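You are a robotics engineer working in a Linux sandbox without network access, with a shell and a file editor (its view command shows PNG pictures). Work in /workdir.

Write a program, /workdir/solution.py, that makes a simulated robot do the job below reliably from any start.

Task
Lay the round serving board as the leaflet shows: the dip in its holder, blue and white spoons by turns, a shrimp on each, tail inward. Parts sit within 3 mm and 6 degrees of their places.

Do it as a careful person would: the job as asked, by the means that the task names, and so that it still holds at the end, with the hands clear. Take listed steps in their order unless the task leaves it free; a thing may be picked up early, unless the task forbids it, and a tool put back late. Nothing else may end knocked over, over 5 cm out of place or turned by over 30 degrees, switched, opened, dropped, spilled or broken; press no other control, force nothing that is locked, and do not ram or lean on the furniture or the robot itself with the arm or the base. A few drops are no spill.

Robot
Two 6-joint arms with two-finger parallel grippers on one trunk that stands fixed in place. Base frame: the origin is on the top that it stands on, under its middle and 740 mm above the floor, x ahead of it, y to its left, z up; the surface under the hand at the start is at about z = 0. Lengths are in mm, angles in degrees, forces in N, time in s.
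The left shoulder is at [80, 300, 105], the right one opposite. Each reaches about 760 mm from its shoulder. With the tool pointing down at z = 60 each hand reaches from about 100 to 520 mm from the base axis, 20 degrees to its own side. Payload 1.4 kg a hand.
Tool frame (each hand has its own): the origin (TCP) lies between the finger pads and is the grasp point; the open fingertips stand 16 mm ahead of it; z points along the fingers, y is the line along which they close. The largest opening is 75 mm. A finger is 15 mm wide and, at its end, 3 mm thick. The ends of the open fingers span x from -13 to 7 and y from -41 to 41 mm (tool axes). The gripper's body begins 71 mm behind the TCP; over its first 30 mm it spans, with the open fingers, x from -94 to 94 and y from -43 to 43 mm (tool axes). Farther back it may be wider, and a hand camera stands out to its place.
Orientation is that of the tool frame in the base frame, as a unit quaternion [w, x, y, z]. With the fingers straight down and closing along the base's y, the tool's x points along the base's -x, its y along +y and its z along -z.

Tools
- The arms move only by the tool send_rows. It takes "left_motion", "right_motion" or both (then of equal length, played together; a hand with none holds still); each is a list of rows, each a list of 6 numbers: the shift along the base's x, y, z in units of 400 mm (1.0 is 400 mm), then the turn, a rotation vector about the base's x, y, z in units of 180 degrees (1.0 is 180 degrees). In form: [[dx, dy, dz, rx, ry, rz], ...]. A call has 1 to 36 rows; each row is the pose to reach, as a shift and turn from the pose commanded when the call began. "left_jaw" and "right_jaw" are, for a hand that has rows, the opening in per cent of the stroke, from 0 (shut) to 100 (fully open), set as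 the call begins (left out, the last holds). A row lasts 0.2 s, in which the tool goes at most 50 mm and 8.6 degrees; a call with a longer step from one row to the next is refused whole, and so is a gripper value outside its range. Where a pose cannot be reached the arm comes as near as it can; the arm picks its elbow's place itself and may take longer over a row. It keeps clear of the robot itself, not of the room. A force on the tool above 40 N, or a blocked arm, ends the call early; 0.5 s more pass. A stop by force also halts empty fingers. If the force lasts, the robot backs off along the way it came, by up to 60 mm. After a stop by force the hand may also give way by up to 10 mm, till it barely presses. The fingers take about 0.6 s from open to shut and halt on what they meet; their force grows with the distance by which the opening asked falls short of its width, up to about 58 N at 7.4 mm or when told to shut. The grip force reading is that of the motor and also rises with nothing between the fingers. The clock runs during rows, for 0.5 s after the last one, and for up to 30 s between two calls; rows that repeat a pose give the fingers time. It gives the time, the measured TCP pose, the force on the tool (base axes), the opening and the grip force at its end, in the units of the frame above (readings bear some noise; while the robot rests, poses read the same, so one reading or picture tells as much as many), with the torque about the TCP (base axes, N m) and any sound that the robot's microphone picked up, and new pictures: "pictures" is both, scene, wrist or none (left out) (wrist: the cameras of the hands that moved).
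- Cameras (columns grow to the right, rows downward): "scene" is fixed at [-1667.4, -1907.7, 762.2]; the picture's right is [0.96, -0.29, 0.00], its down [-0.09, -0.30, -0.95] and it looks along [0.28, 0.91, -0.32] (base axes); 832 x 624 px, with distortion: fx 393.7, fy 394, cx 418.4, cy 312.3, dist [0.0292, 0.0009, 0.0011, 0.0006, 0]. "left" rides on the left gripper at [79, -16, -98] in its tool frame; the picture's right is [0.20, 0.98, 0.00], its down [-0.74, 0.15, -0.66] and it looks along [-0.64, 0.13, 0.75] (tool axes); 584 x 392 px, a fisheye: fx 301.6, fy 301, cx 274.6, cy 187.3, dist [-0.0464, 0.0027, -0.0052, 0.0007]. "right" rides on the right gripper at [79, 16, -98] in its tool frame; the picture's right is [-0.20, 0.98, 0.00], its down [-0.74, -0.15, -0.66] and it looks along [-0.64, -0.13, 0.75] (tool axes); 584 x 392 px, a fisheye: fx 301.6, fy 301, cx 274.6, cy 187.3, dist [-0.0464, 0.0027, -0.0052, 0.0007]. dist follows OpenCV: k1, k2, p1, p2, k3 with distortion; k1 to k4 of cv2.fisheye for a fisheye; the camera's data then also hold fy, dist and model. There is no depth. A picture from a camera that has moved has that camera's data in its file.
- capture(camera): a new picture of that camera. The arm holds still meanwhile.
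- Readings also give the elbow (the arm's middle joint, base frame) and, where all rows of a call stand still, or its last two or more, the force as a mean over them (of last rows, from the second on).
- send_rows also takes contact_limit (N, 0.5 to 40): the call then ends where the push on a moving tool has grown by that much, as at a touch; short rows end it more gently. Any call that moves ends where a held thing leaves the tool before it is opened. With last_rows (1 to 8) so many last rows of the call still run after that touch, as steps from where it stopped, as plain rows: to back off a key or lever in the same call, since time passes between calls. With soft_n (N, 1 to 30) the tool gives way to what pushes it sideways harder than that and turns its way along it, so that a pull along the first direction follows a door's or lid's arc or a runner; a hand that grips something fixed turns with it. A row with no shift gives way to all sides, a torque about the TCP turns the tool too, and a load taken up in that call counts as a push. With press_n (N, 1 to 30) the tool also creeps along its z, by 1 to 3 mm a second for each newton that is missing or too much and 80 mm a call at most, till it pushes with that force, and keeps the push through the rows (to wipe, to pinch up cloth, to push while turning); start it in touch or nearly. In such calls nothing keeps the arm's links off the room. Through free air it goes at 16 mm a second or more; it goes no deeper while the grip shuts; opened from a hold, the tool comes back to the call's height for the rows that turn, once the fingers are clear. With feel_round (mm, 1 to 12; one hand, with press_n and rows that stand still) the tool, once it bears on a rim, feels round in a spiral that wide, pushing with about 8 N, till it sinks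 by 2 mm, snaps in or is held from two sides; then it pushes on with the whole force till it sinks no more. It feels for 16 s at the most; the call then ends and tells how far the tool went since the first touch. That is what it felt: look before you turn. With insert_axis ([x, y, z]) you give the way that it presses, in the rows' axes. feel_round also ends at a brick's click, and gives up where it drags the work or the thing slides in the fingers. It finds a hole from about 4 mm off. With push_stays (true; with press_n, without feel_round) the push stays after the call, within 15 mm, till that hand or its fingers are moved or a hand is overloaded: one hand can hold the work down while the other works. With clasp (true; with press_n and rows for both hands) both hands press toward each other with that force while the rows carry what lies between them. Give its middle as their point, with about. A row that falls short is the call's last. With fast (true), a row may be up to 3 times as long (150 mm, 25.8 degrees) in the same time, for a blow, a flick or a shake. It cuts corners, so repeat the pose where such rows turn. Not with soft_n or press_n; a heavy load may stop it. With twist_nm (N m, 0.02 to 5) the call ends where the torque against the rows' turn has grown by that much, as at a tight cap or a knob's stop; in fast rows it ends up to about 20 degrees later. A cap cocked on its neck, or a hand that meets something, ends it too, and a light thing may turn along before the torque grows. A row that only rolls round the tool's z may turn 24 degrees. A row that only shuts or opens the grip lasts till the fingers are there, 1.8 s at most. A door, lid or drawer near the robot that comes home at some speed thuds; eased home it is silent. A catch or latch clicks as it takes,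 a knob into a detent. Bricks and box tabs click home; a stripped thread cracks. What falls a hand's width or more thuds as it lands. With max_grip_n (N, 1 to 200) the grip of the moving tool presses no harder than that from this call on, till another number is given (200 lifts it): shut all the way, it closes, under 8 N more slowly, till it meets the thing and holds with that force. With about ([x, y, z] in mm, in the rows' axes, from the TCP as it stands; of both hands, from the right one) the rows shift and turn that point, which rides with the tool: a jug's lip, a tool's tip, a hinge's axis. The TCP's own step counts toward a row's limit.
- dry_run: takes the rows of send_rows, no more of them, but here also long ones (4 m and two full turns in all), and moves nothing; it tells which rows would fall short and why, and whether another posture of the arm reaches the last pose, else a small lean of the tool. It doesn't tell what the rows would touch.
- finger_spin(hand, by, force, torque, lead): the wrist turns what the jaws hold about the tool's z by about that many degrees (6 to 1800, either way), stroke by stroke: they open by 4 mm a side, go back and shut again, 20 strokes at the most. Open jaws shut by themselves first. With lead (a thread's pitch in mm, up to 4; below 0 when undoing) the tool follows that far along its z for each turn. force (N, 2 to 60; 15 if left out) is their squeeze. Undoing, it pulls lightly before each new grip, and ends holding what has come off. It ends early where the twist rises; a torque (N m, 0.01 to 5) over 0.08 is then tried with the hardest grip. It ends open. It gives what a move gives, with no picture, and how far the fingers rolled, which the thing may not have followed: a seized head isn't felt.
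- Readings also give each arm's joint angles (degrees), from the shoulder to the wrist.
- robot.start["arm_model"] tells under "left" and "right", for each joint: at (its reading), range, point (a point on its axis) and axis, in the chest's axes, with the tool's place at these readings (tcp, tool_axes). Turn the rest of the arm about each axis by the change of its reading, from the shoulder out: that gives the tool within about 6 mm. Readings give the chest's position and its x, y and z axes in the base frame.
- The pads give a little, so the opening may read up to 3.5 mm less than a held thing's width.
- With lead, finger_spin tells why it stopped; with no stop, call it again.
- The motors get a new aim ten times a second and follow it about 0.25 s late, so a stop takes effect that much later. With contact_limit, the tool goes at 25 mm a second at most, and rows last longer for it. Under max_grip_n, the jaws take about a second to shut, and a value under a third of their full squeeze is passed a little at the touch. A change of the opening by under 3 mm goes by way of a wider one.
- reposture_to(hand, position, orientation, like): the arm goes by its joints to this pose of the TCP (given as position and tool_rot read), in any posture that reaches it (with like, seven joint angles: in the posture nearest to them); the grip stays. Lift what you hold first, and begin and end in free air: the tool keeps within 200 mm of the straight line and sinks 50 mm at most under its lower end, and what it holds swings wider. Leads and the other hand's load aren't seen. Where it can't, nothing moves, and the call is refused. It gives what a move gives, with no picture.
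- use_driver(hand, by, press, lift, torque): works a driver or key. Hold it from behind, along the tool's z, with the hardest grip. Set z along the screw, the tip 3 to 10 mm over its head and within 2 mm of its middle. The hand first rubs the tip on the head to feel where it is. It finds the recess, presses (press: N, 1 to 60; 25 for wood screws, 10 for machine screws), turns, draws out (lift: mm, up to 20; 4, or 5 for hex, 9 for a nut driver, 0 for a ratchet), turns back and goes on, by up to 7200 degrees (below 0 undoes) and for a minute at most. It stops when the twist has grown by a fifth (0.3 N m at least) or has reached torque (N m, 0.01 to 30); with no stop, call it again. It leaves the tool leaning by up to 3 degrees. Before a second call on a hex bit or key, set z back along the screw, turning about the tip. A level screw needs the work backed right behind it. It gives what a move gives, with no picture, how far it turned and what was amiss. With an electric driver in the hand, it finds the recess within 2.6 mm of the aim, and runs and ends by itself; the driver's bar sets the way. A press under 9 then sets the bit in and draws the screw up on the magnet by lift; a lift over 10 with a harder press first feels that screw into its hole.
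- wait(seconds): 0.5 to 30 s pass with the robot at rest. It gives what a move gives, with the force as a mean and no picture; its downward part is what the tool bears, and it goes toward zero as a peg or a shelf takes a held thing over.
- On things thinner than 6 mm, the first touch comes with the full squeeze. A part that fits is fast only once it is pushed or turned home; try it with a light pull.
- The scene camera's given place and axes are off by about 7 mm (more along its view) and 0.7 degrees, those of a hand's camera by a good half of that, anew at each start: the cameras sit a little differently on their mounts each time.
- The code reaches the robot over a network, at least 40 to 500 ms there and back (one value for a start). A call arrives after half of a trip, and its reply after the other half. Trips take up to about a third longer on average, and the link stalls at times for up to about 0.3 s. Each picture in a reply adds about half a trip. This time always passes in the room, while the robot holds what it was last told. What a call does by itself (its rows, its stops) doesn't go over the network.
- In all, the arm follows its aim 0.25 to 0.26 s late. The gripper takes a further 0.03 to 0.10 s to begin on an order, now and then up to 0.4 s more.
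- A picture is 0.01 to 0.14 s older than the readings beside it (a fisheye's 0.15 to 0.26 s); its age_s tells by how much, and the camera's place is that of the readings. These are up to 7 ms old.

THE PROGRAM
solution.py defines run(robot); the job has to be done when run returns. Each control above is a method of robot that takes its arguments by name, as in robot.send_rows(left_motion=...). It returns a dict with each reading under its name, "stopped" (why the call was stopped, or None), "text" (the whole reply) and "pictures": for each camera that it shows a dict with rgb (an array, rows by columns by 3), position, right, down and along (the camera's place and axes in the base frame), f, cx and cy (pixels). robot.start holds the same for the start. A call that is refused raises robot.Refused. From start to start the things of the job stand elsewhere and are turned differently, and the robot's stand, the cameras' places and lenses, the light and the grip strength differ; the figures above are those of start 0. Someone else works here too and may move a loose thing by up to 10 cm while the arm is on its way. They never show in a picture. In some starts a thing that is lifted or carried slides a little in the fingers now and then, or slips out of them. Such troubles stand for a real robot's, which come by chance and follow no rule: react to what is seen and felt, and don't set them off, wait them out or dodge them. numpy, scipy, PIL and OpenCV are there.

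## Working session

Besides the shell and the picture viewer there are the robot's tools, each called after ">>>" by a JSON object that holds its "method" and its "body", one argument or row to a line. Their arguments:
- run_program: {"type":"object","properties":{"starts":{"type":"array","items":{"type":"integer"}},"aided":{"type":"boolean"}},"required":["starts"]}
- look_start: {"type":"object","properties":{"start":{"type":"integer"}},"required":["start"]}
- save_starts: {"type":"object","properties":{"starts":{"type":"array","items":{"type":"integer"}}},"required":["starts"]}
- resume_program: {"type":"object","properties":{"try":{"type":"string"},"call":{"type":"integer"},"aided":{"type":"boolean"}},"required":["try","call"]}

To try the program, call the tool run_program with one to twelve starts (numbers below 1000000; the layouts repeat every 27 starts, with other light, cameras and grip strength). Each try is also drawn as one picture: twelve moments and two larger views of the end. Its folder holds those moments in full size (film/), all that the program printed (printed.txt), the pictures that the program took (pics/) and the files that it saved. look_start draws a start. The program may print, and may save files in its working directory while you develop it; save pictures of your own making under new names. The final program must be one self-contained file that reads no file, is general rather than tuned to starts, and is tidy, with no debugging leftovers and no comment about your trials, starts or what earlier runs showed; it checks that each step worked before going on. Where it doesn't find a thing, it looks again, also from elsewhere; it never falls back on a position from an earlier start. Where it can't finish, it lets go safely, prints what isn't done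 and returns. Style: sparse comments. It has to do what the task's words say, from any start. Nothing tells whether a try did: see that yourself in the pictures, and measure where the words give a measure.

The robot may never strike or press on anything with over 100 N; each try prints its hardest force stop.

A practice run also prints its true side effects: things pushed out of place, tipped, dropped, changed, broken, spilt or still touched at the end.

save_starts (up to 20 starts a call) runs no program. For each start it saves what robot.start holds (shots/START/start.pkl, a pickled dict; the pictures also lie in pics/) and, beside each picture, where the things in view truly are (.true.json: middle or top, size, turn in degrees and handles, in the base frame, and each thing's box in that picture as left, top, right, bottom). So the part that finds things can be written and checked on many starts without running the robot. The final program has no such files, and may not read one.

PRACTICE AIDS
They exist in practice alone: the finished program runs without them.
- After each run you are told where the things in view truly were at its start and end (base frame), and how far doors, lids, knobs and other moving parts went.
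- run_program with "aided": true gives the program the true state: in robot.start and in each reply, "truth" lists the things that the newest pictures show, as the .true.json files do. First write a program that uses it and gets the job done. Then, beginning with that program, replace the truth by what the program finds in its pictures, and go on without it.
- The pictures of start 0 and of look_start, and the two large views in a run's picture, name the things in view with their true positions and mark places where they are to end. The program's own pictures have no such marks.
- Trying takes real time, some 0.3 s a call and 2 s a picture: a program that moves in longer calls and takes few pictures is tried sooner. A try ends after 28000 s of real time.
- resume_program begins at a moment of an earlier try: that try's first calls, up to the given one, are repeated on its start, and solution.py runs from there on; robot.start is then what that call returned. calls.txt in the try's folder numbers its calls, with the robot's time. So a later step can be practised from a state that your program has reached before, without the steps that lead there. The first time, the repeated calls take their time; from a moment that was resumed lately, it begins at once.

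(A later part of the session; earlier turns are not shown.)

```bash
cd /workdir && cat src/70_scene.py src/30_arm.py
```

```text
# Getting to know the table

SWEEP = np.array([
    (0, -25, 22, 83, 0, 0), (-35, -25, 30, 80, 0, 15), (-70, -22, 22, 83, 10, 0),
    (-100, -25, 30, 83, 0, 0), (-60, 8, -12, 83, -10, -20), (-22, 10, -15, 80, 12, 15),
    (22, 10, -15, 80, -12, -15), (60, 8, -12, 83, 10, 20), (100, -25, 30, 83, 0, 0),
    (70, -22, 22, 83, -10, 0), (35, -25, 30, 80, 0, -15)])
FOUND = .62


class Scene:
    def __init__(self, robot):
        self.arms = [Arm(robot, side) for side in ("left", "right")]
        self.board, self.parts, self.leaflets = None, [], []
        self.bare, self.clutter = np.ones(TABLE.shape[:2]), np.zeros((1, 3))

    def of(self, kind):
        return [part for part in self.parts if part.kind == kind]

    def things(self):
        return [thing for thing in [self.board, *self.parts, *self.leaflets] if thing is not None]

    def space(self, *without):
        things = [thing for thing in self.things() if thing not in without]
        return Space(things, self.clutter, {arm: parked(arm) for arm in self.arms})

    def travel(self, arm, goal, without=(), load=None, opening=None):
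        space = self.space(*without)
        for other in self.arms:
            if other is not arm and abs(other.aim - parked(other)).max() > 3:
                drive({other: paced(space.route(other, parked(other)))})
        drive({arm: paced(space.route(arm, goal, load), 1 if load is None else .8)}, opening)

    def look(self, arm):
        reply = drive({arm: [arm.aim]}, pictures="wrist")
        view = View(arm, reply["pictures"][arm.side])
        view.mask(self.blocking(arm))
        return view

    def blocking(self, arm):
        other = self.arms[arm is self.arms[0]]
        return [(POLE[:, :3], POLE[:, 3]), *other.balls(other.q, other.opening)]

    def nearest(self, place):
        return min(self.arms, key=lambda arm: norm(arm.foot[:3, 3] - place))

    def look_at(self, arm, place, distance, count):
        views = []
        for posture in vantages(self.space(), arm, place, distance, count):
            with contextlib.suppress(Trouble):
                self.travel(arm, posture, opening=STROKE)
                views.append(self.look(arm))
        return views

    def sweep(self):
        """Looks round with both arms; learns each camera's grey and its place on the hand."""
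        views, blocking = [], []
        for posture in SWEEP:
            paths = {arm: [*paced(np.linspace(arm.aim, posture, 40)), posture, posture] for arm in self.arms}
            with contextlib.suppress(Trouble):
                reply = drive(paths, STROKE, pictures="wrist")
                views += [View(arm, reply["pictures"][arm.side]) for arm in self.arms]
                blocking += [self.blocking(arm) for arm in self.arms]
        drive({arm: paced(np.linspace(arm.aim, parked(arm), 40)) for arm in self.arms})
        for arm in self.arms:
            learn_camera([view for view in views if view.arm is arm])
        for view, balls in zip(views, blocking):
            view.update()
            view.mask(balls)
        return views

    def spot_board(self, views):
        for place in patches(views, TABLE, "board")[:6]:
            for view in sorted(views, key=lambda view: -view.clearness(place, BOARD_RADIUS))[:3]:
                pose = board_in(view, shift(*place) @ turn(2, np.arange(0, 60, 6)))
                if pose is not None:
                    return shift(*pose[:2, 3]) @ turn(2, yaw_of(pose))
        return None

    def follow_board(self, views):
        """Finds the board, with what is on it, where it has been moved to."""
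        board = self.board

        def fit(pose, view):
            board.move(pose)
            return agreement(view.sights([board, *board.riders], 2), board, *board.riders)

        for _ in self.roam(views, board.middle, .5):
            for place in patches(views, TABLE, "board")[:2]:
                disc = Thing("disc", shift(*place), board.shape)
                disc.hidden_below = board.hidden_below
                try_out(views, disc, lying(disc), (30, 16, 8, 4))
                view = max(views, key=lambda view: view.clearness(disc.middle, BOARD_RADIUS))
                board.move(max(disc.pose @ turn(2, np.arange(0, 360, 2)), key=lambda pose: fit(pose, view)))
                if try_out(views, board, lying(board)) > FOUND:
                    return
        raise Astray("the board is not to be seen")

    def chart(self, views):
        """Maps the bare table, the leaflets, and all that is neither bare nor known."""
        self.bare = top_view(views, TABLE, "table", 0)[1]
        self.leaflets = [leaflet for leaflet in find_leaflets(self.bare, views) if not any(
            (abs(apply(inv(leaflet.pose), [part.middle])[0, :2] - (95, 0)) < (95, 190)).all() for part in self.parts)]
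        strange = TABLE[::3, ::3][cv2.erode(cv2.blur(self.bare, (5, 5)), np.ones((7, 7)))[::3, ::3] < .2]
        strange = strange[(strange[:, 0] > 170) | (abs(strange[:, 1]) > 450) & (strange[:, 0] > 60)]
        for thing in self.things():
            # The tray lies round the shrimps and is low.
            margin = {"shrimp": 190, "leaflet": 70}.get(thing.kind, 50)
            strange = strange[cKDTree(apply(thing.pose, skin(thing.kind))[:, :2]).query(strange[:, :2])[0] > margin]
        self.clutter = np.vstack([strange + (0, 0, height) for height in (15, 40, 65, 90, 110)])

    def survey(self):
        views = self.sweep()
        self.chart(views)
        for _ in self.roam(views, np.array([300.0, 0, 0]), 2):
            pose = self.spot_board(views)
            if pose is not None:
                break
        else:
            raise Trouble("the board is not to be seen")
        self.board = Thing("board", pose)
        for arm in self.arms:
            views += self.look_at(arm, self.board.middle, 260, 8)
        calibrate(views, self.board, self.arms)
        for _ in range(2):
            for kind in PARTS:
                self.find(views, kind)
            adjust(views, {t: lying(t) for t in [self.board, *self.parts]}, arms=self.arms)
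        self.chart(views)
        for kind in PARTS:
            if len(self.of(kind)) < PARTS[kind]:
                self.search(kind, np.mean([t.middle for t in self.of(kind) or [self.board]], 0), views)
        adjust(views, {t: lying(t) for t in [self.board, *self.parts]}, (3, 2), self.arms)
        self.chart(views)
        note('survey', self, views)

    def find(self, views, kind):
        """Adds the parts of this kind that the views show. Returns places worth a closer look."""
        doubtful = []
        if len(self.of(kind)) == PARTS[kind] or not views:
            return doubtful
        on_board = norm(TABLE - self.board.pose[:3, 3], axis=2, keepdims=True) < BOARD_RADIUS
        for place in patches(views, TABLE + on_board * (0, 0, BOARD_TOP), kind)[:25]:
            if any(norm(part.pose[:2, 3] - place[:2]) < 18 for part in self.of(kind)):
                continue
            thing, score = recognise(views, kind, place)
            if score < .35 or any(apart(part.pose, thing.pose) < 22 for part in self.of(kind)):
                continue
            if score < FOUND + .2 * all(view.clearness(place, 30) < .35 for view in views):
                doubtful.append((-score, *thing.middle))
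                continue
            self.parts.append(thing)
            if len(self.of(kind)) == PARTS[kind]:
                break
        return [np.array(entry[1:]) for entry in sorted(doubtful)]

    def roam(self, views, around, enough, hints=()):
        """Adds views of the hinted places, then of all that are not yet seen well, nearest first."""
        grid = corners(np.arange(20, 600, 140), np.arange(-840, 841, 140), [15])
        grid = sorted(grid, key=lambda place: norm(place - around))
        visited = []
        while True:
            yield
            unseen = (p for p in grid if max((view.clearness(p, 70) for view in views), default=0) < enough)
            place = next((p for p in itertools.chain(hints, unseen) if all(norm(p - v) > 30 for v in visited)), None)
            if place is None or len(visited) > 30:
                return
            visited.append(place)
            arm = self.nearest(place)
            if norm(arm.foot[:2, 3] - place[:2]) < 680:
                views += self.look_at(arm, place, 220, 2)

    def search(self, kind, around, views):
        hints = [] if views else [around]
        for _ in self.roam(views, around, .3, hints):
            hints[:] = self.find(views, kind)[:2] or hints
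            if len(self.of(kind)) == PARTS[kind]:
                return


def learn_camera(views):
    arm = views[0].arm
    pixels = np.vstack([view.rgb[10:150:6, 120:430:6].reshape(-1, 3) for view in views])
    grey = np.percentile(pixels, 30, axis=0)
    for bounds in [((-.9, -.2, -.25), (.4, .16, .2), (.1, .1, .1))] * 2 + [COLOURS["table"]]:
        grey = np.median(pixels[likeness(tones(pixels / grey), np.array(bounds)) > .5], 0)
    arm.grey = grey.astype(np.float32)
    mean = copy.copy(views[0])
    mean.rgb = np.mean([view.rgb for view in views], 0)
    mean.free = mean.free * (np.arange(len(mean.free)) < 270)[:, None]
    fingers = Thing("hand", mean.tool, finger_shape(STROKE))
    adjust([mean], {fingers: np.array([8, 8, 8, .3, .3, .3])}, (24, 12, 6, 3, 2, 2), slack=RIGID)
    arm.mount = inv(fingers.pose) @ mean.pose


def calibrate(views, board, arms):
    """Calibrates the arms on the board: roughly by its pose in each view, then by its edges."""
    poses = [(view, board_in(view, [board.pose])) for view in views if view.shows(board)]
    poses = [(view, inv(view.pose) @ pose) for view, pose in poses if pose is not None]

    def unpack(x):
        return dict(zip(arms, CAL_MEAN + x[3:].reshape(2, -1) * CAL_SPREAD)), nudge(board.pose, [*x[:2], 0, 0, 0, x[2]])

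    def misses(x):
        cal, pose = unpack(x)
        return np.concatenate([x[3:]] + [
            between(pose, v.arm.tool(v.q, cal[v.arm]) @ v.arm.camera_mount(cal[v.arm]) @ seen) / (2, 2, 2, 1, 1, 1)
            for v, seen in poses])

    cal, board.pose = unpack(least_squares(misses, np.zeros(3 + 2 * len(CAL_MEAN)), loss="soft_l1", max_nfev=15).x)
    for arm in arms:
        arm.cal = cal[arm]
    for view in views:
        view.update()
    adjust(views, {board: lying(board)}, (8, 4, 2), arms)


# One arm: its readings, its calibration and its moves

# Calibration: joint zeros (6), camera mount (6), foot shift (3), foot tilt (2) and the lens
# (focal length, its excess in y, centre (2), distortion).
CAL_MEAN = np.array([.2, .5, -.1, 0, 0, 0, 0, 0, 0, -.1, -.1, .1, 0, 0, -2.4, .1, -.85, -.45, -.3, .85, -.4, 0])
CAL_SPREAD = np.array([.5, .4, .45, 2.4, 2, 2.4, .3, .3, .3, .2, .2, .2, 9, 3, 2.6, .25, .4, .5, .2, .6, .6, .002])
TIP = shift(0, .3, 1.3)
BACKLASH = np.array([.15, .02, 0, .03, .07, .06])
FRICTION = np.array([.28, .55, .52, .42, .45, .37])


class Arm:
    def __init__(self, robot, side):
        self.robot, self.side = robot, side
        self.sign = s = 1 if side == "left" else -1
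        self.foot = shift(60, 300 * s, 105)
        axes = [[.2034 * s, -.7385, -.6428], [.9791, .1534 * s, .1334 * s], [0, -.6565, .7543]]
        self.mount = frame(Rotation.from_matrix(axes), (78.5, -16.3 * s, -99.8))
        self.grey = np.full(3, 80, np.float32)
        self.cal = CAL_MEAN.copy()
        self.play, self.trim, self.drag = np.zeros((3, 6))
        self.q, self.snags = None, []
        self.read(robot.start)
        self.aim = self.q.copy()

    def read(self, reply, path=()):
        s, side = self.sign, self.side
        a = reply[side + "_joint angles"]
        direct = np.array([-s * a[0], a[1], a[3] - 90, a[4], s * (a[5] - 90), -s * a[6]])
        probe = links(direct + np.vstack([np.zeros(6), .1 * np.eye(6)]))[3][:, :3, 3]
        slope = (probe[1:] - probe[0]) / .1
        miss = reply[side + "_position"] - self.foot[:3, 3] - probe[0]
        q = direct + np.linalg.solve(slope @ slope.T + 12 * np.eye(6), slope @ miss)
        if self.q is not None:
            link = self.q + self.play
            for row in path:
                passed = np.clip(link, row - BACKLASH, row + BACKLASH)
                link = np.where(abs(row - q) > 1.2, passed, link)
            self.play = np.clip(link - q, -BACKLASH, BACKLASH)
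        self.q = q
        self.opening = reply[side + "_gripper_width"]

    def base(self, cal=None):
        cal = self.cal if cal is None else cal
        return nudge(self.foot, np.r_[cal[12:17], 0])

    def camera_mount(self, cal=None):
        return nudge(np.eye(4), (self.cal if cal is None else cal)[6:12]) @ self.mount

    def bias(self, q, cal=None):
        """True minus read joint angles: zero offsets and droop."""
        bias = np.zeros(np.shape(q)) + (self.cal if cal is None else cal)[:6]
        pitch = np.radians(q[..., 1:4].sum(-1))
        bias[..., 1] += .24 * np.sin(np.radians(q[..., 1]))
        bias[..., 3] += .6 * np.cos(pitch)
        bias[..., 4] -= .36 * np.sin(np.radians(q[..., 4])) * np.sin(pitch)
        return bias

    def tool(self, q=None, cal=None):
        """The true pose of the tool at these (or the present) readings."""
        q = self.q + self.play if q is None else q
        return self.base(cal) @ links(q + self.bias(q, cal))[3] @ TIP

    def solve(self, tool):
        q = joints_for(inv(self.base()) @ tool @ inv(TIP))
        return q - self.bias(q - self.cal[:6])

    def balls(self, q, opening):
        """Centres and radii of the balls that cover upper arm, forearm, wrist and hand."""
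        groups = UPPER_BALLS, FORE_BALLS, WRIST_BALLS, hand_balls(opening, self.sign)
        poses = [self.base() @ link for link in links(q + self.bias(q))]
        poses[3] = poses[3] @ TIP
        return [(apply(pose, group[:, :3]), group[:, 3]) for pose, group in zip(poses, groups)]

    def rows(self, path):
        poses = links(np.vstack([self.aim, path]))[3]
        return [(between(poses[0], pose) / np.repeat([400, 180], 3)).tolist() for pose in poses[1:]]

    def friction(self):
        return FRICTION + np.eye(6)[1] * .6 * np.sin(np.radians(max(self.q[1], -20)))

    def glide(self, *tools):
        """Goes straight from pose to pose, each joint's aim ahead of it by its friction."""
        legs = zip([self.tool(self.q), *tools], tools)
        path = self.solve(np.array([nudge(a, k / 11 * between(a, b)) for a, b in legs for k in range(1, 12)]))
        if joint_room(path).min() < -1.5:
            raise Trouble(f"the {self.side} arm is too short")
        rows = paced(np.vstack([self.q, path]), .35)
        ahead = rows + self.friction() * np.clip((rows - np.vstack([self.q, rows[:-1]])) / .1, -1, 1)
        self.trim, self.drag = np.zeros((2, 6))
        drive({self: np.clip([*ahead, ahead[-1], rows[-1]], JOINT_MIN, JOINT_MAX)})

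    def correct(self, held, miss):
        """Nudges the frame held, chiefly by the wrist. What a joint falls short adds to its next aim."""
        poses = self.tool(self.q + .1 * np.eye(7, 6, -1)) @ held
        slope = np.stack([between(poses[0], pose) for pose in poses[1:]], 1) / .1
        scale, ease = np.array([.3, .3, .5, .9, .9, .5]), np.array([.15, .5, .2, .7, .7, 1.5])
        gain = slope * ease / scale[:, None]
        step = ease * np.linalg.solve(gain.T @ gain + np.eye(6), gain.T @ (miss / scale))
        step /= max(1, abs(step).max() / 2.5)
        wish, sense = self.q + step, step / (abs(step) + .12)
        drive({self: np.clip([wish + self.trim + sense * (self.friction() + self.drag)] * 3, JOINT_MIN, JOINT_MAX)})
        self.trim = np.clip(self.trim + .35 * (wish - self.q), -.8, .8)
        self.drag = np.clip(self.drag + .4 * sense * (wish - self.q), -.8 * self.friction(), .3)

    def anchor(self, reply):
        """After a stop the commanded pose is known only roughly; this sets it to the one read."""
        self.aim = self.q.copy()
        pose = self.foot @ links(self.aim)[3]
        spin = np.roll(Rotation.from_matrix(pose[:3, :3]).as_quat(), 1)
        with contextlib.suppress(self.robot.Refused):
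            self.read(self.robot.reposture_to(hand=self.side, position=pose[:3, 3].tolist(), orientation=spin.tolist(),
                                              like=list(reply[self.side + "_joint angles"])))

    def set_jaws(self, opening, **options):
        drive({self: [self.aim] * 2}, opening, **options)


def paced(path, pace=1.0):
    """Rows along a dense joint path, short enough for the robot, and eased at both ends."""
    tool, step, swing = links(path)[3], 42 * pace, 7.8 * pace
    cosine = (np.einsum("nij,nij->n", tool[1:, :3, :3], tool[:-1, :3, :3]) - 1) / 2
    cost = np.max([norm(np.diff(tool[:, :3, 3], axis=0), axis=1) / step,
                   np.degrees(np.arccos(np.clip(cosine, -1, 1))) / swing,
                   abs(np.diff(path, axis=0)).max(1) / (1.3 * swing)], 0)
    run = np.r_[0, np.cumsum(cost + 1e-9)]
    total = run[-1]
    marks = [total]
    if total > .8:
        marks = np.r_[np.linspace(.4, total - .3, int(np.ceil(total - .7)) + 1), total]
    return np.stack([np.interp(marks, run, joint) for joint in path.T], 1)


def drive(paths, opening=None, **options):
    """Sends joint paths ({arm: rows}) and returns the last reply. Raises Trouble on a stop."""
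    count = max(len(path) for path in paths.values())
    pictures = options.pop("pictures", "none")
    for begin in range(0, count, 36):
        index = np.arange(begin, min(begin + 36, count))
        parts = {arm: np.asarray(path)[np.minimum(index, len(path) - 1)]
                 for arm, path in paths.items()}
        for arm, part in parts.items():
            options[arm.side + "_motion"] = arm.rows(part)
            if opening is not None and begin == 0:
                options[arm.side + "_jaw"] = float(np.clip(100 * opening / STROKE, 0, 100))
            else:
                options.pop(arm.side + "_jaw", None)
        reply = arm.robot.send_rows(pictures=pictures if begin + 36 >= count else "none", **options)
        amiss = reply["stopped"]
        for arm, part in parts.items():
            arm.read(reply, () if reply["stopped"] else part)
            arm.aim = part[-1].copy()
            if reply["stopped"] or "out of reach" in reply["text"] and abs(arm.aim - arm.q).max() > 1.2:
                arm.anchor(reply)
                amiss = amiss or f"the {arm.side} arm fell short"
        if amiss:
            raise Trouble(amiss)
    return reply
```

```bash
cd /workdir && cat dev/rep.sh dev/build.sh dev/nt.sh dev/fk.sh dev/ed.py; ls dev; sh dev/rep.sh 027 12
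```

```text
cd /workdir/dev; for d in ../runs/$1_*; do python ev.py $d 2>/dev/null | sed 's/ |.*//;s/^[0-9]*_start//' | tr '\n' ' '; echo "sets=$(grep -c ' set ' $d/notes.txt) $(grep 'TROUBLE\|draw out\| room [0-9.]* .* est\|jam' $d/notes.txt | grep -v 'make room' | sed 's/ [0-9]*s\] *\(TROUBLE [A-Za-z]*(.\)*/ /; s/stopped in row [0-9]* ([a-z]* hand): //; s/; the commanded.*//; s/the //g; s/  */ /g; s/.)$//' | cut -c2-42 | uniq -f1 | head -${2:-10} | tr '\n' '|')"; done
cd /workdir && cat src/[1-8]0*.py dev/notes.py dev/rec.py > solution.py && python -m py_compile solution.py && rm -rf __pycache__
awk -v a=$2 -v b=$3 '{n=substr($1,2)+0; if(n>=a&&n<=b)print}' /workdir/runs/$1/notes.txt | sed 's/  */ /g; s/\[ /[/g; s/ \]/]/g; s/ [0-9]*s\]/]/; s/-0\. /0 /g; s/ 0\. / 0 /g' | cut -c1-${4:-200}
cd /workdir/dev; export OMP_NUM_THREADS=1 OPENBLAS_NUM_THREADS=1
(python fake.py $(seq 0 2 26) > /tmp/f0.txt 2>&1 &  python fake.py $(seq 1 2 26) > /tmp/f1.txt 2>&1; wait); cat /tmp/f0.txt /tmp/f1.txt | sort -n | uniq | cut -c1-200
import glob
def path(p): return glob.glob(f'/workdir/src/{p}*.py')[0] if isinstance(p,int) else p
def sub(p,a,b):
    p=path(p);s=open(p).read();assert s.count(a)==1,(p,a,s.count(a));open(p,'w').write(s.replace(a,b))
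def span(p,a,b,new):
    p=path(p);s=open(p).read();assert s.count(a)==1,(p,a,s.count(a));i=s.index(a);j=s.index(b,i) if b else len(s);open(p,'w').write(s[:i]+new+s[j:])
a.py
b1.py
b2.pkl
b2.py
b3.pkl
b3.py
b4.py
b5.py
b6.py
b7.py
b8.py
base.py
build.sh
c1.py
c2.py
c3.py
close.pkl
col.pkl
d1.py
d2.py
d3.py
e1.py
e2.py
e3.py
e4.py
e5.py
e6.py
e7.py
e8.py
e9.py
ed.py
ev.py
ex1.py
ex10.py
ex11.py
ex2.py
ex3.py
ex4.py
ex5.py
ex6.py
ex7.py
ex8.py
ex9.py
f1.py
f2.py
fake.py
fk.sh
g1.py
g2.py
g3.py
g_012_start39.pkl
g_012_start40.pkl
g_012_start46.pkl
g_012_start53.pkl
g_014_start3.pkl
g_014_start6.pkl
g_015_start0.pkl
g_015_start10.pkl
g_015_start31.pkl
g_015_start38.pkl
h1.py
h2.py
h3.py
h4.py
j1.py
j10.py
j2.py
j3.py
j4.py
j5.py
j6.py
j7.py
j8.py
j9.py
k1.py
k2.py
kin.py
l1.py
l2.py
l3.py
layouts.py
leaf.py
leaf2.py
lg.py
m1.py
mont.py
n1.py
n2.py
notes.py
nt.sh
p1.py
p2.py
pv.py
q1.py
q2.py
q3.py
r1.py
rec.py
rep.sh
s1.py
s2.py
s3.py
s39.pkl
s4.py
s40.pkl
s46.pkl
s5.py
s53.pkl
s6.py
s7.py
s8.py
st.py
sv.py
sy.pkl
t1.py
tr.py
util.py
v1.py
v2.py
v3.py
v4.py
v5.py
41 n=14 alt worst 2.0 mm 1 deg sets=15 135 held thing left tool|136 blue spoon is not in fingers|171 left arm fell short|226 blue spoon is not where it was|325 held thing left tool|326 white spoon is not in fingers|379 draw out [-16. -27.7 0. ] 189.66 26.0|
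44 n=14 alt worst 2.2 mm 2 deg sets=14 475 shrimp is not where it was|
48 n=14 alt worst 2.4 mm 3 deg sets=14 
63 n=14 alt worst 2.4 mm 1 deg sets=15 275 white spoon has slid in fingers|305 draw out [32. 0. 0.] 199.06 26.0|
72 n=13 alt worst 2.2 mm 3 deg sets=13 73 room 44.67 [265.1 261.9 -0. ] 121.77 e|95 room 52.15 [269.7 254.3 0. ] -58.78 es|117 room 58.5 [273.7 247.9 -0. ] 120.72 e|239 blue spoon is not where it was|508 held thing left tool|509 shrimp is not in fingers|513 no hand can take shrimp|
79 n=14 alt worst 1.7 mm 5 deg sets=14 88 room 46.59 [267.8 243.3 -0. ] 57.34 es|110 room 52.59 [270.6 236.6 -0. ] 56.88 e|132 room 58.05 [273.1 230.8 0. ] -3.47 es|356 fingers do not get to white spoon|402 white spoon has slid in fingers|
88 n=14 alt worst 2.6 mm 4 deg sets=24 72 room 56.93 [ 277.5 -373.2 -0. ] -26.18|94 room 60.88 [ 282.1 -372.4 0. ] -25.72 |311 held thing left tool|312 white spoon is not in fingers|320 white spoon is not where it was|392 held thing left tool|393 white spoon is not in fingers|580 draw out [-16. 0. 0.] 69.5 18.0|649 shrimp is not in fingers|673 fingers do not get to shrimp|944 shrimp has slid in fingers|976 blue spoon is not where it was|
92 n=14 alt worst 1.6 mm 1 deg sets=14 77 room 60.47 [ 278.3 -360.1 -0. ] 34.35 |353 shrimp is not where it was|
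```

```bash
cd /workdir && sh dev/nt.sh 027_start88 440 1200 170 | grep -v '  *miss\| board 0\|gauge\|locate' | head -150
```

```text
[443] inspect holder 0 0.84 0.78 free -0.8 1.0 fault 0.28 [0.7 0.9 0.] | err [0 0.5 0.] yaw 0.0 true tilt 0 z [17.0, 45.0]
[443] inspect dip 0 0.99 0.99 free -0.23 1.07 fault 0.47 [1.1 1.5 0.] | err [-0.3 -0.2 -0.5] yaw 0.0 true tilt 0 z [28.0, 69.0]
[443] inspect blue spoon 1 0.91 0.91 free -0.44 1.15 fault 0.66 [1.3 -0.9 -0.3] | err [-0.3 0.5 0.] yaw -0.3 true tilt 0 z [17.0, 51.0]
[443] inspect blue spoon 3 0.92 0.94 free 1.23 2.03 fault 0.34 [0.7 -0.7 0.3] | err [-0.7 -0.7 0.] yaw 0.3 true tilt 0 z [17.0, 51.0]
[443] inspect blue spoon 5 0.95 0.95 free -0.47 1.32 fault 0.26 [0. 0.7 -1.1] | err [1.5 -0.1 0.] yaw 0.9 true tilt 0 z [17.0, 51.0]
[443] inspect white spoon 0 0.96 0.97 free -0.2 1.7 fault 0.43 [0.5 0.9 0.2] | err [0.2 1.2 0.] yaw 0.2 true tilt 0 z [17.0, 51.0]
[443] inspect white spoon 4 0.97 0.98 free 0.75 0.62 fault 0.34 [0.6 0.2 1.] | err [0.9 -0.5 0.] yaw 0.0 true tilt 0 z [17.0, 51.0]
[443] inspect white spoon 2 0.94 0.95 free 0.01 1.41 fault 0.5 [1.2 -0.5 0.1] | err [-0.9 -0.6 0.] yaw 0.1 true tilt 0 z [17.0, 51.0]
[443] plan shrimp [284.4 -657.7 16.6] seat 5 [inf 1.4]
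[443] fetch right [0 0 -8.] [-58.5 36.7 -13. 60. -7.8 36.7]
[451] closed 25.5 0.74 [0.4 0.4 0.8 0.5 -0.4 0.4] est-true [-1.4 0.8 -0.1] yaw 1.6 tilt 0.6/1 z [4.0, 33.0]
[453] deliver 5 [289.3 -470.5 40.5] [-38. 7. 23.5 55.2 -8.8 47.7]
[463] set 0.91 [-0.2 0 0 0.1 -0.2 -0.9] | err [1.4 -0.3 0.] yaw 0.1 true tilt 0 z [27.0, 56.0]
[463] plan shrimp [35.5 -545.7 13.7] seat 2 [inf 1.2]
[463] fetch right [0 0 -0.] [-99.7 5.1 31.9 52.6 -3.1 31.]
[471] closed 25.2 0.88 [-0.6 -0.1 0.2 0.2 0.1 -0.5] est-true [0.9 0 -1.2] yaw 0.2 tilt 0.0/1 z [0.0, 29.0]
[473] deliver 2 [274.6 -275. 40.5] [17.9 -7.3 38.6 59. -1.9 -77.1]
[488] set 0.92 [-0.1 1. -0.1 -0.1 -0.1 0.3] | err [-0.5 0.2 -0.] yaw 0.3 true tilt 0 z [27.0, 56.0]
[488] plan shrimp [285.4 -753.9 17.] seat 0 [inf 1.9]
[488] fetch right [0 0 -16.] [-62.6 51.3 -38.2 62.1 -9.4 22.5]
[502] closed 26.0 0.75 [0.1 0.1 0.1 -1.3 0.3 -0.1] est-true [-1.3 1.6 0.5] yaw 1.1 tilt 1.4/1 z [4.0, 34.0]
[504] deliver 0 [370.2 -415.2 40.5] [-20.2 9.3 21.4 43.3 -2.8 5.4]
[518] set 0.9 [-0.1 0.5 0 0.1 0 -0.5] | err [0.2 1. -0.] yaw -0.5 true tilt 0 z [27.0, 56.0]
[518] plan shrimp [359.5 -707.5 16.4] seat 4 [inf 2.3]
[518] fetch right [180. 0 -16.] [-52.4 53.5 -42.2 67.2 -14.2 43.7]
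[534] closed 26.0 0.83 [-0.2 -0.1 2.1 -0.9 0.3 -0.5] est-true [2.1 -1.2 -0.3] yaw -0.2 tilt 0.6/1 z [4.0, 33.0]
[536] deliver 4 [201. -428. 40.5] [-42.4 -18.2 46.1 58. 12.4 -76.9]
[548] set 0.82 [-0.6 -1.1 -0.1 0 0.1 0.5] | err [1.6 0.2 -0.1] yaw 0.5 true tilt 0 z [27.0, 56.0]
[548] plan shrimp [63.2 -706.4 12.7] seat 1 [inf 1.5]
[548] fetch right [0 0 -8.] [-89.3 32.4 -5.8 55.1 -4.5 9.3]
[556] closed 25.8 0.76 [0.1 0.2 1.2 -0.8 -0.1 0.5] est-true [0.8 1.5 -0.6] yaw 0.7 tilt 0.7/0 z [0.0, 29.0]
[558] deliver 1 [362.9 -317.5 40.5] [-1.4 11.9 18.1 54.5 3. -34.9]
[570] set 0.94 [0.2 -0.8 0 0 0 -0.8] | err [-0.1 0.9 -0.] yaw 0.2 true tilt 0 z [27.0, 56.0]
[570] plan shrimp [244.2 -553.8 13.3] seat 3 [inf 3.1]
[570] fetch right [180. 0 8.] [-43.2 22.3 12.9 60. -9.2 -53.1]
[580] closed 25.5 0.84 [0.2 0.1 0.8 -0.6 0.1 0.] est-true [0.5 -2.6 -0.5] yaw 0.7 tilt 0.3/0 z [0.0, 29.0]
[580] draw out [-16. 0 0.] 69.5 18.0
[583] deliver 3 [193.6 -330.3 40.5] [-15.3 -8.7 42. 65.5 -1.5 10.3]
[593] set 0.85 [-0.5 0.3 0 -0.1 0.1 0.2] | err [0.4 -1. -0.] yaw 0.2 true tilt 0 z [27.0, 56.0]
[602] inspect holder 0 0.88 0.86 free -0.2 0.22 fault 0.23 [0.7 0.6 0.] | err [-0.1 0.3 0.] yaw 0.0 true tilt 0 z [17.0, 45.0]
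[602] inspect dip 0 0.99 0.98 free -0.49 1.0 fault 0.36 [1. 1. 0.] | err [-0.6 -0.6 -0.5] yaw 0.0 true tilt 0 z [28.0, 69.0]
[602] inspect blue spoon 1 0.86 0.87 free -1.06 2.82 fault 0.49 [1.2 -0.5 -0.1] | err [-0.7 0.8 0.] yaw -0.1 true tilt 0 z [17.0, 51.0]
[602] inspect blue spoon 3 0.9 0.93 free 0.05 2.7 fault 0.24 [0.6 -0.2 0.3] | err [-0.8 -1.1 0.] yaw 0.3 true tilt 0 z [17.0, 51.0]
[602] inspect blue spoon 5 0.71 0.73 free -0.57 3.95 fault 1.22 [0 -0.6 5.1] | err [1. 1.1 0.] yaw 0.1 true tilt 0 z [17.0, 51.0]
[602] inspect white spoon 0 0.95 0.95 free 1.17 1.61 fault 0.28 [0. 0.6 0.4] | err [-0.4 1.1 0.] yaw 0.4 true tilt 0 z [17.0, 51.0]
[602] inspect white spoon 4 0.95 0.95 free 0.75 1.53 fault 0.42 [0.7 0.3 1.1] | err [0.8 -0.7 0.] yaw 0.1 true tilt 0 z [17.0, 51.0]
[602] inspect white spoon 2 0.81 0.8 free 0.54 0.94 fault 0.38 [1. -0.1 0.4] | err [-1.4 -0.9 0.] yaw 0.4 true tilt 0 z [17.0, 51.0]
[602] inspect shrimp 5 0.87 0.88 free 1.19 2.76 fault 1.54 [1.1 -1.8 6.3] | err [1.1 0.3 0.] yaw 0.3 true tilt 0 z [27.0, 56.0]
[602] inspect shrimp 2 0.91 0.91 free -0.19 0.46 fault 0.53 [1.1 0.7 0.7] | err [-0.9 0.3 0.] yaw 0.7 true tilt 0 z [27.0, 56.0]
[602] inspect shrimp 0 0.87 0.87 free 0.54 1.25 fault 0.36 [-0.8 0.1 -0.2] | err [-0.5 0.9 0.] yaw -0.2 true tilt 0 z [27.0, 56.0]
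[602] inspect shrimp 4 0.9 0.9 free -0.95 2.14 fault 0.92 [2. 0.8 1.] | err [0.9 -0.2 0.] yaw 1.0 true tilt 0 z [27.0, 56.0]
[602] inspect shrimp 1 0.91 0.91 free 0.71 0.57 fault 0.35 [-0.7 -0.6 -0.6] | err [-0.5 0.9 0.] yaw 0.4 true tilt 0 z [27.0, 56.0]
[602] inspect shrimp 3 0.94 0.95 free -0.56 1.94 fault 0.53 [1.2 0.4 0.1] | err [-0.4 -1.2 0.] yaw 0.1 true tilt 0 z [27.0, 56.0]
[602] plan blue spoon [288.8 -470.1 17.] seat 5 [inf 2.4]
[602] fetch right [0 0 -0.] [-40.9 12.9 19.7 57.7 -2.8 39.6]
[610] closed 42.8 0.77 [1.4 -0.1 -0.2 -0.1 0.1 -0.6] est-true [-1.1 -0.5 -1.] yaw -0.2 tilt 0.4/0 z [17.0, 51.0]
[612] deliver 5 [289.4 -470.1 17.] [-41. 12.2 20.6 57.5 -2.8 44.]
[624] set 0.76 [-0.6 1.6 -0.1 0 0. 0.5] | err [0.9 0.4 -0.1] yaw 0.5 true tilt 0 z [17.0, 51.0]
[637] inspect holder 0 0.85 0.85 free 0.27 1.01 fault 0.23 [0.5 0.8 -0.] | err [-0.2 0.5 0.] yaw 0.0 true tilt 0 z [17.0, 45.0]
[637] inspect dip 0 0.99 0.99 free -0.43 0.77 fault 0.47 [1. 1.6 0.] | err [-0.4 0 -0.5] yaw 0.0 true tilt 0 z [28.0, 69.0]
[637] inspect blue spoon 1 0.86 0.89 free -1.56 1.95 fault 0.36 [0.7 -0.7 0.2] | err [-1.1 0.4 0.] yaw 0.2 true tilt 0 z [17.0, 51.0]
[637] inspect blue spoon 3 0.87 0.87 free 1.5 4.7 fault 0.29 [0.6 -0.6 0.3] | err [-0.6 -0.7 0.] yaw 0.3 true tilt 0 z [17.0, 51.0]
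[637] inspect white spoon 0 0.97 0.96 free 0.6 1.23 fault 0.35 [-0.1 0.8 0.3] | err [-0.4 1.3 0.] yaw 0.3 true tilt 0 z [17.0, 51.0]
[637] inspect white spoon 4 0.94 0.93 free 0.15 1.02 fault 0.3 [0.6 0.1 1.] | err [0.7 -0.3 0.] yaw -0.0 true tilt 0 z [17.0, 51.0]
[637] inspect white spoon 2 0.95 0.94 free -0.02 1.4 fault 0.5 [1.3 -0.3 0.2] | err [-1.1 -0.6 0.] yaw 0.2 true tilt 0 z [17.0, 51.0]
[637] inspect shrimp 2 0.86 0.86 free -0.73 1.41 fault 0.56 [1.3 0.4 0.5] | err [-0.7 0.5 0.] yaw 0.5 true tilt 0 z [27.0, 56.0]
[637] inspect shrimp 0 0.9 0.88 free 0.57 3.32 fault 0.45 [-0.9 0.6 0.4] | err [-0.4 1.2 0.] yaw 0.4 true tilt 0 z [27.0, 56.0]
[637] inspect shrimp 4 0.87 0.87 free -0.53 1.72 fault 0.82 [1.9 0.5 0.8] | err [0.8 0.1 0.] yaw 0.8 true tilt 0 z [27.0, 56.0]
[637] inspect shrimp 1 0.9 0.9 free 0.28 2.07 fault 0.27 [-0.6 -0.4 -0.6] | err [-0.5 1.1 0.] yaw 0.4 true tilt 0 z [27.0, 56.0]
[637] inspect shrimp 3 0.9 0.91 free -0.24 0.45 fault 0.6 [1.4 -0.1 -0.] | err [-0.3 -0.7 0.] yaw -0.0 true tilt 0 z [27.0, 56.0]
[637] inspect blue spoon 5 0.77 0.78 free -0.23 1.74 fault 0.6 [-1.5 -0.5 0.3] | err [0.8 0.3 0.] yaw 0.3 true tilt 0 z [17.0, 51.0]
[637] plan shrimp [287.7 -471.4 40.5] seat 5 [inf 1.1]
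[637] fetch right [0 0 -0.] [-41. 12.3 17.9 60.2 -2.8 38.2]
[645] closed 31.5 0.8 [2. 2.8 -0.6 -1.5 0.1 -0.9] est-true [-1.9 -1. -2.2] yaw -0.4 tilt 1.5/9 z [27.0, 61.0]
[647] deliver 5 [289.4 -470.7 40.5] [-41.9 10.2 20.3 58.8 -1.8 42.7]
[649] TROUBLE Astray('the shrimp is not in the fingers')
[653] plan shrimp [366.3 -507.1 12.6] seat 5 [inf inf]
[653] fetch right [-125. 9. 0.] [-25.5 29.2 1.4 68.3 -6.1 -111.9]
[673] TROUBLE Trouble('the fingers do not get to the shrimp')
[678] plan shrimp [365.9 -507.4 14.4] seat 5 [inf inf]
[678] fetch right [-125. 9. 0.] [-25.5 29.2 1.1 68.9 -6.4 -111.9]
[688] closed 46.2 0.81 [-0.3 -0.8 0.2 72.1 0.3 1.1] est-true [0.2 -2.9 2.] yaw 1.7 tilt 72.3/72 z [-4.0, 31.0]
[690] deliver None [436.1 -558.6 13.5] [-39.8 39.1 -15. 57.8 0.4 67.4]
[701] plan shrimp [436.1 -558.5 13.5] seat 5 [inf 4.7]
[701] fetch right [0 0 -0.] [-29.9 53.9 -41. 77.5 -2.6 -48.9]
[713] closed 25.5 0.78 [-0.4 -0.1 -1.6 72.4 -0.2 -0.6] est-true [0.8 4.3 0.8] yaw 0.3 tilt 71.9/71 z [-4.0, 31.0]
[715] deliver None [436.1 -558.6 13.5] [-20.1 30.2 9.3 25.8 -30.1 -45.9]
[724] plan shrimp [435.3 -558.6 13.5] seat 5 [inf 4.7]
[724] fetch right [0 0 -0.] [-30. 53.6 -40.6 77.3 -2.6 -48.8]
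[736] closed 26.0 0.84 [1.4 0 0 36.9 -0.1 0.2] est-true [0.5 4.9 1.3] yaw 1.1 tilt 36.7/37 z [-5.0, 34.0]
[738] put back
[747] plan shrimp [411.4 -541.1 14.7] seat 5 [inf 4.6]
[747] fetch right [0 0 -8.] [-32. 38.4 -14.9 61.8 3.5 -50.8]
[755] closed 25.8 0.88 [0.8 0.8 0.7 35.6 0.3 0.9] est-true [0.1 4.9 1.4] yaw 1.5 tilt 35.9/36 z [-5.0, 34.0]
[757] put back
[767] plan shrimp [408.8 -539.8 14.3] seat 5 [inf 4.6]
[767] fetch right [0 0 -8.] [-32.1 37.7 -13.7 61.2 3.5 -50.2]
[775] closed 25.8 0.84 [1.6 0.5 0.8 34.7 0.5 1.3] est-true [-0.4 4.2 1.] yaw 1.4 tilt 35.0/36 z [-5.0, 34.0]
[777] put back
[786] plan shrimp [406.7 -538.7 14.4] seat 5 [inf 4.6]
[786] fetch right [0 0 -8.] [-32.1 37. -12.6 60.7 3.6 -50.2]
[794] closed 25.8 0.78 [1.7 0.6 0.4 35.2 0.4 1.] est-true [0.2 3.9 0.3] yaw 2.1 tilt 35.6/36 z [-5.0, 35.0]
[796] put back
[805] plan shrimp [404.5 -536.6 14.2] seat 5 [inf 4.6]
[805] fetch right [0 0 -8.] [-32. 36.3 -11.5 60.2 3.5 -49.4]
[813] closed 25.8 0.84 [1.4 0.6 0.6 35.3 0.5 1.1] est-true [0.2 3.7 0.5] yaw 1.4 tilt 35.5/36 z [-5.0, 34.0]
[815] put back
[824] plan shrimp [401.7 -535. 14.1] seat 5 [inf 4.6]
[824] fetch right [0 0 -8.] [-32.1 35.6 -10.3 59.6 3.4 -48.4]
[832] closed 25.8 0.85 [1.2 0.6 1. 35.6 0.4 1.2] est-true [0.1 4.4 0.8] yaw 1.6 tilt 35.9/36 z [-5.0, 34.0]
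[834] put back
[844] plan shrimp [398. -532.7 14.5] seat 5 [inf 4.5]
[844] fetch right [0 0 -8.] [-32. 34.9 -9.2 59.4 3.1 -48.1]
[852] closed 25.5 0.84 [0.6 0.5 0 35. 0.5 0.8] est-true [-1. 4. 1.3] yaw 1.9 tilt 35.2/36 z [-5.0, 34.0]
[854] put back
[863] plan shrimp [396.6 -531.9 13.8] seat 5 [inf 4.5]
[863] fetch right [0 0 -8.] [-32.2 34.1 -7.8 58.4 3.5 -47.8]
[873] closed 26.2 0.84 [0.1 0.7 1.1 33.9 0.9 1.3] est-true [-0.4 4.1 0.7] yaw 1.5 tilt 34.2/34 z [-5.0, 34.0]
[875] put back
[884] plan shrimp [395.2 -531.6 14.8] seat 5 [inf 4.5]
[884] fetch right [0 0 -8.] [-32.2 33.9 -7.7 58.7 3.4 -48.]
[894] closed 25.2 0.77 [-0.2 0.2 -0.4 35.4 0.9 0.3] est-true [-0.6 3.5 0.9] yaw 0.3 tilt 35.3/36 z [-5.0, 34.0]
[896] put back
[905] plan shrimp [392. -530.8 14.1] seat 5 [inf 4.5]
[905] fetch right [0 0 -0.] [-29.9 39. -15. 66.2 -2.5 -45.6]
[917] closed 25.5 0.91 [-0.1 0.4 -0.7 35.9 1. 0.3] est-true [-0.9 4.4 1.2] yaw 1.3 tilt 35.4/35 z [-5.0, 34.0]
[919] deliver None [436.1 -558.6 13.5] [-20.6 30. 9.2 25.7 -29. -45.3]
[928] plan shrimp [435.9 -559. 13.5] seat 5 [inf 1.6]
[928] fetch right [0 0 -0.] [-30. 53.9 -41.1 77.5 -2.6 -48.8]
[938] closed 26.0 0.88 [0.3 -0.1 3.2 0.7 -0.3 0.2] est-true [-0.1 4.1 0.2] yaw 0.2 tilt 0.4/2 z [0.0, 30.0]
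[940] deliver 5 [289.4 -470.7 40.5] [-41.2 12.7 18.3 60.2 -3. 44.6]
[944] TROUBLE Astray('the shrimp has slid in the fingers')
[945] deliver 5 [289.4 -470.7 40.5] [-40.6 5. 26.6 51.3 -3.9 45.1]
[957] set 0.14 [0 1. 0 0 0 0.2] | err [-5.7 -1.2 -5.] yaw -4.8 true tilt 55 z [20.0, 72.0]
[965] inspect holder 0 0.83 0.83 free -0.7 0.73 fault 0.15 [0.2 0.5 0.] | err [-0.6 0.4 0.] yaw 0.0 true tilt 0 z [17.0, 45.0]
[965] inspect dip 0 0.99 0.99 free -0.32 0.46 fault 0.33 [0.8 1.1 0.] | err [-0.8 -0.4 -0.5] yaw 0.0 true tilt 0 z [28.0, 69.0]
[965] inspect blue spoon 1 0.83 0.83 free -3.24 2.42 fault 0.38 [0.5 -0.9 0.1] | err [-1.1 0.2 0.] yaw 0.1 true tilt 0 z [17.0, 51.0]
[965] inspect blue spoon 3 0.92 0.92 free 0.14 2.23 fault 0.29 [0.7 -0.4 0.2] | err [-0.8 -0.9 0.] yaw 0.2 true tilt 0 z [17.0, 51.0]
[965] inspect white spoon 0 0.98 0.97 free -0.21 0.97 fault 0.26 [0. 0.5 0.3] | err [-0.4 1. 0.] yaw 0.3 true tilt 0 z [17.0, 51.0]
[965] inspect white spoon 4 0.94 0.94 free -0.23 1.33 fault 0.37 [0.8 0 1.] | err [0.6 -0.5 0.] yaw -0.0 true tilt 0 z [17.0, 51.0]
[965] inspect white spoon 2 0.91 0.91 free 0.62 1.44 fault 0.34 [0.9 0 0.2] | err [-1.4 -1. 0.] yaw 0.2 true tilt 0 z [17.0, 51.0]
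[965] inspect shrimp 2 0.9 0.9 free -1.59 2.38 fault 0.47 [1. 0.5 0.3] | err [-0.9 0.2 0.] yaw 0.3 true tilt 0 z [27.0, 56.0]
[965] inspect shrimp 0 0.91 0.91 free -0.13 1.06 fault 0.38 [-0.9 0.2 -0.] | err [-0.5 0.9 0.] yaw -0.0 true tilt 0 z [27.0, 56.0]
[965] inspect shrimp 4 0.89 0.88 free -1.44 1.58 fault 0.99 [2.3 0.5 0.7] | err [0.5 -0.1 0.] yaw 0.7 true tilt 0 z [27.0, 56.0]
[965] inspect shrimp 1 0.92 0.93 free 0.66 2.39 fault 0.36 [-0.7 -0.6 -0.4] | err [-0.5 0.8 0.] yaw 0.6 true tilt 0 z [27.0, 56.0]
[965] inspect shrimp 3 0.94 0.94 free -0.07 2.24 fault 0.62 [1.4 0.2 -0.] | err [-0.5 -0.9 0.] yaw -0.0 true tilt 0 z [27.0, 56.0]
[965] inspect blue spoon 5 0.28 0.54 free 1.51 7.14 fault 1.4 [0.4 -1.6 14.2] | err [4.8 -4.4 2.9] yaw 3.3 true tilt 37 z [-6.0, 72.0]
[965] inspect shrimp 5 0.35 0.5 free 1.41 16.67 fault 2.78 [-1.2 7.3 7.6] | err [0.1 -1. -1.3] yaw 1.5 true tilt 55 z [20.0, 72.0]
[970] plan blue spoon [288.1 -471. 18.5] seat 5 [inf 4.4]
[970] fetch right [0 0 8.] [-38.7 22.6 8.4 68.9 -4.9 33.4]
```

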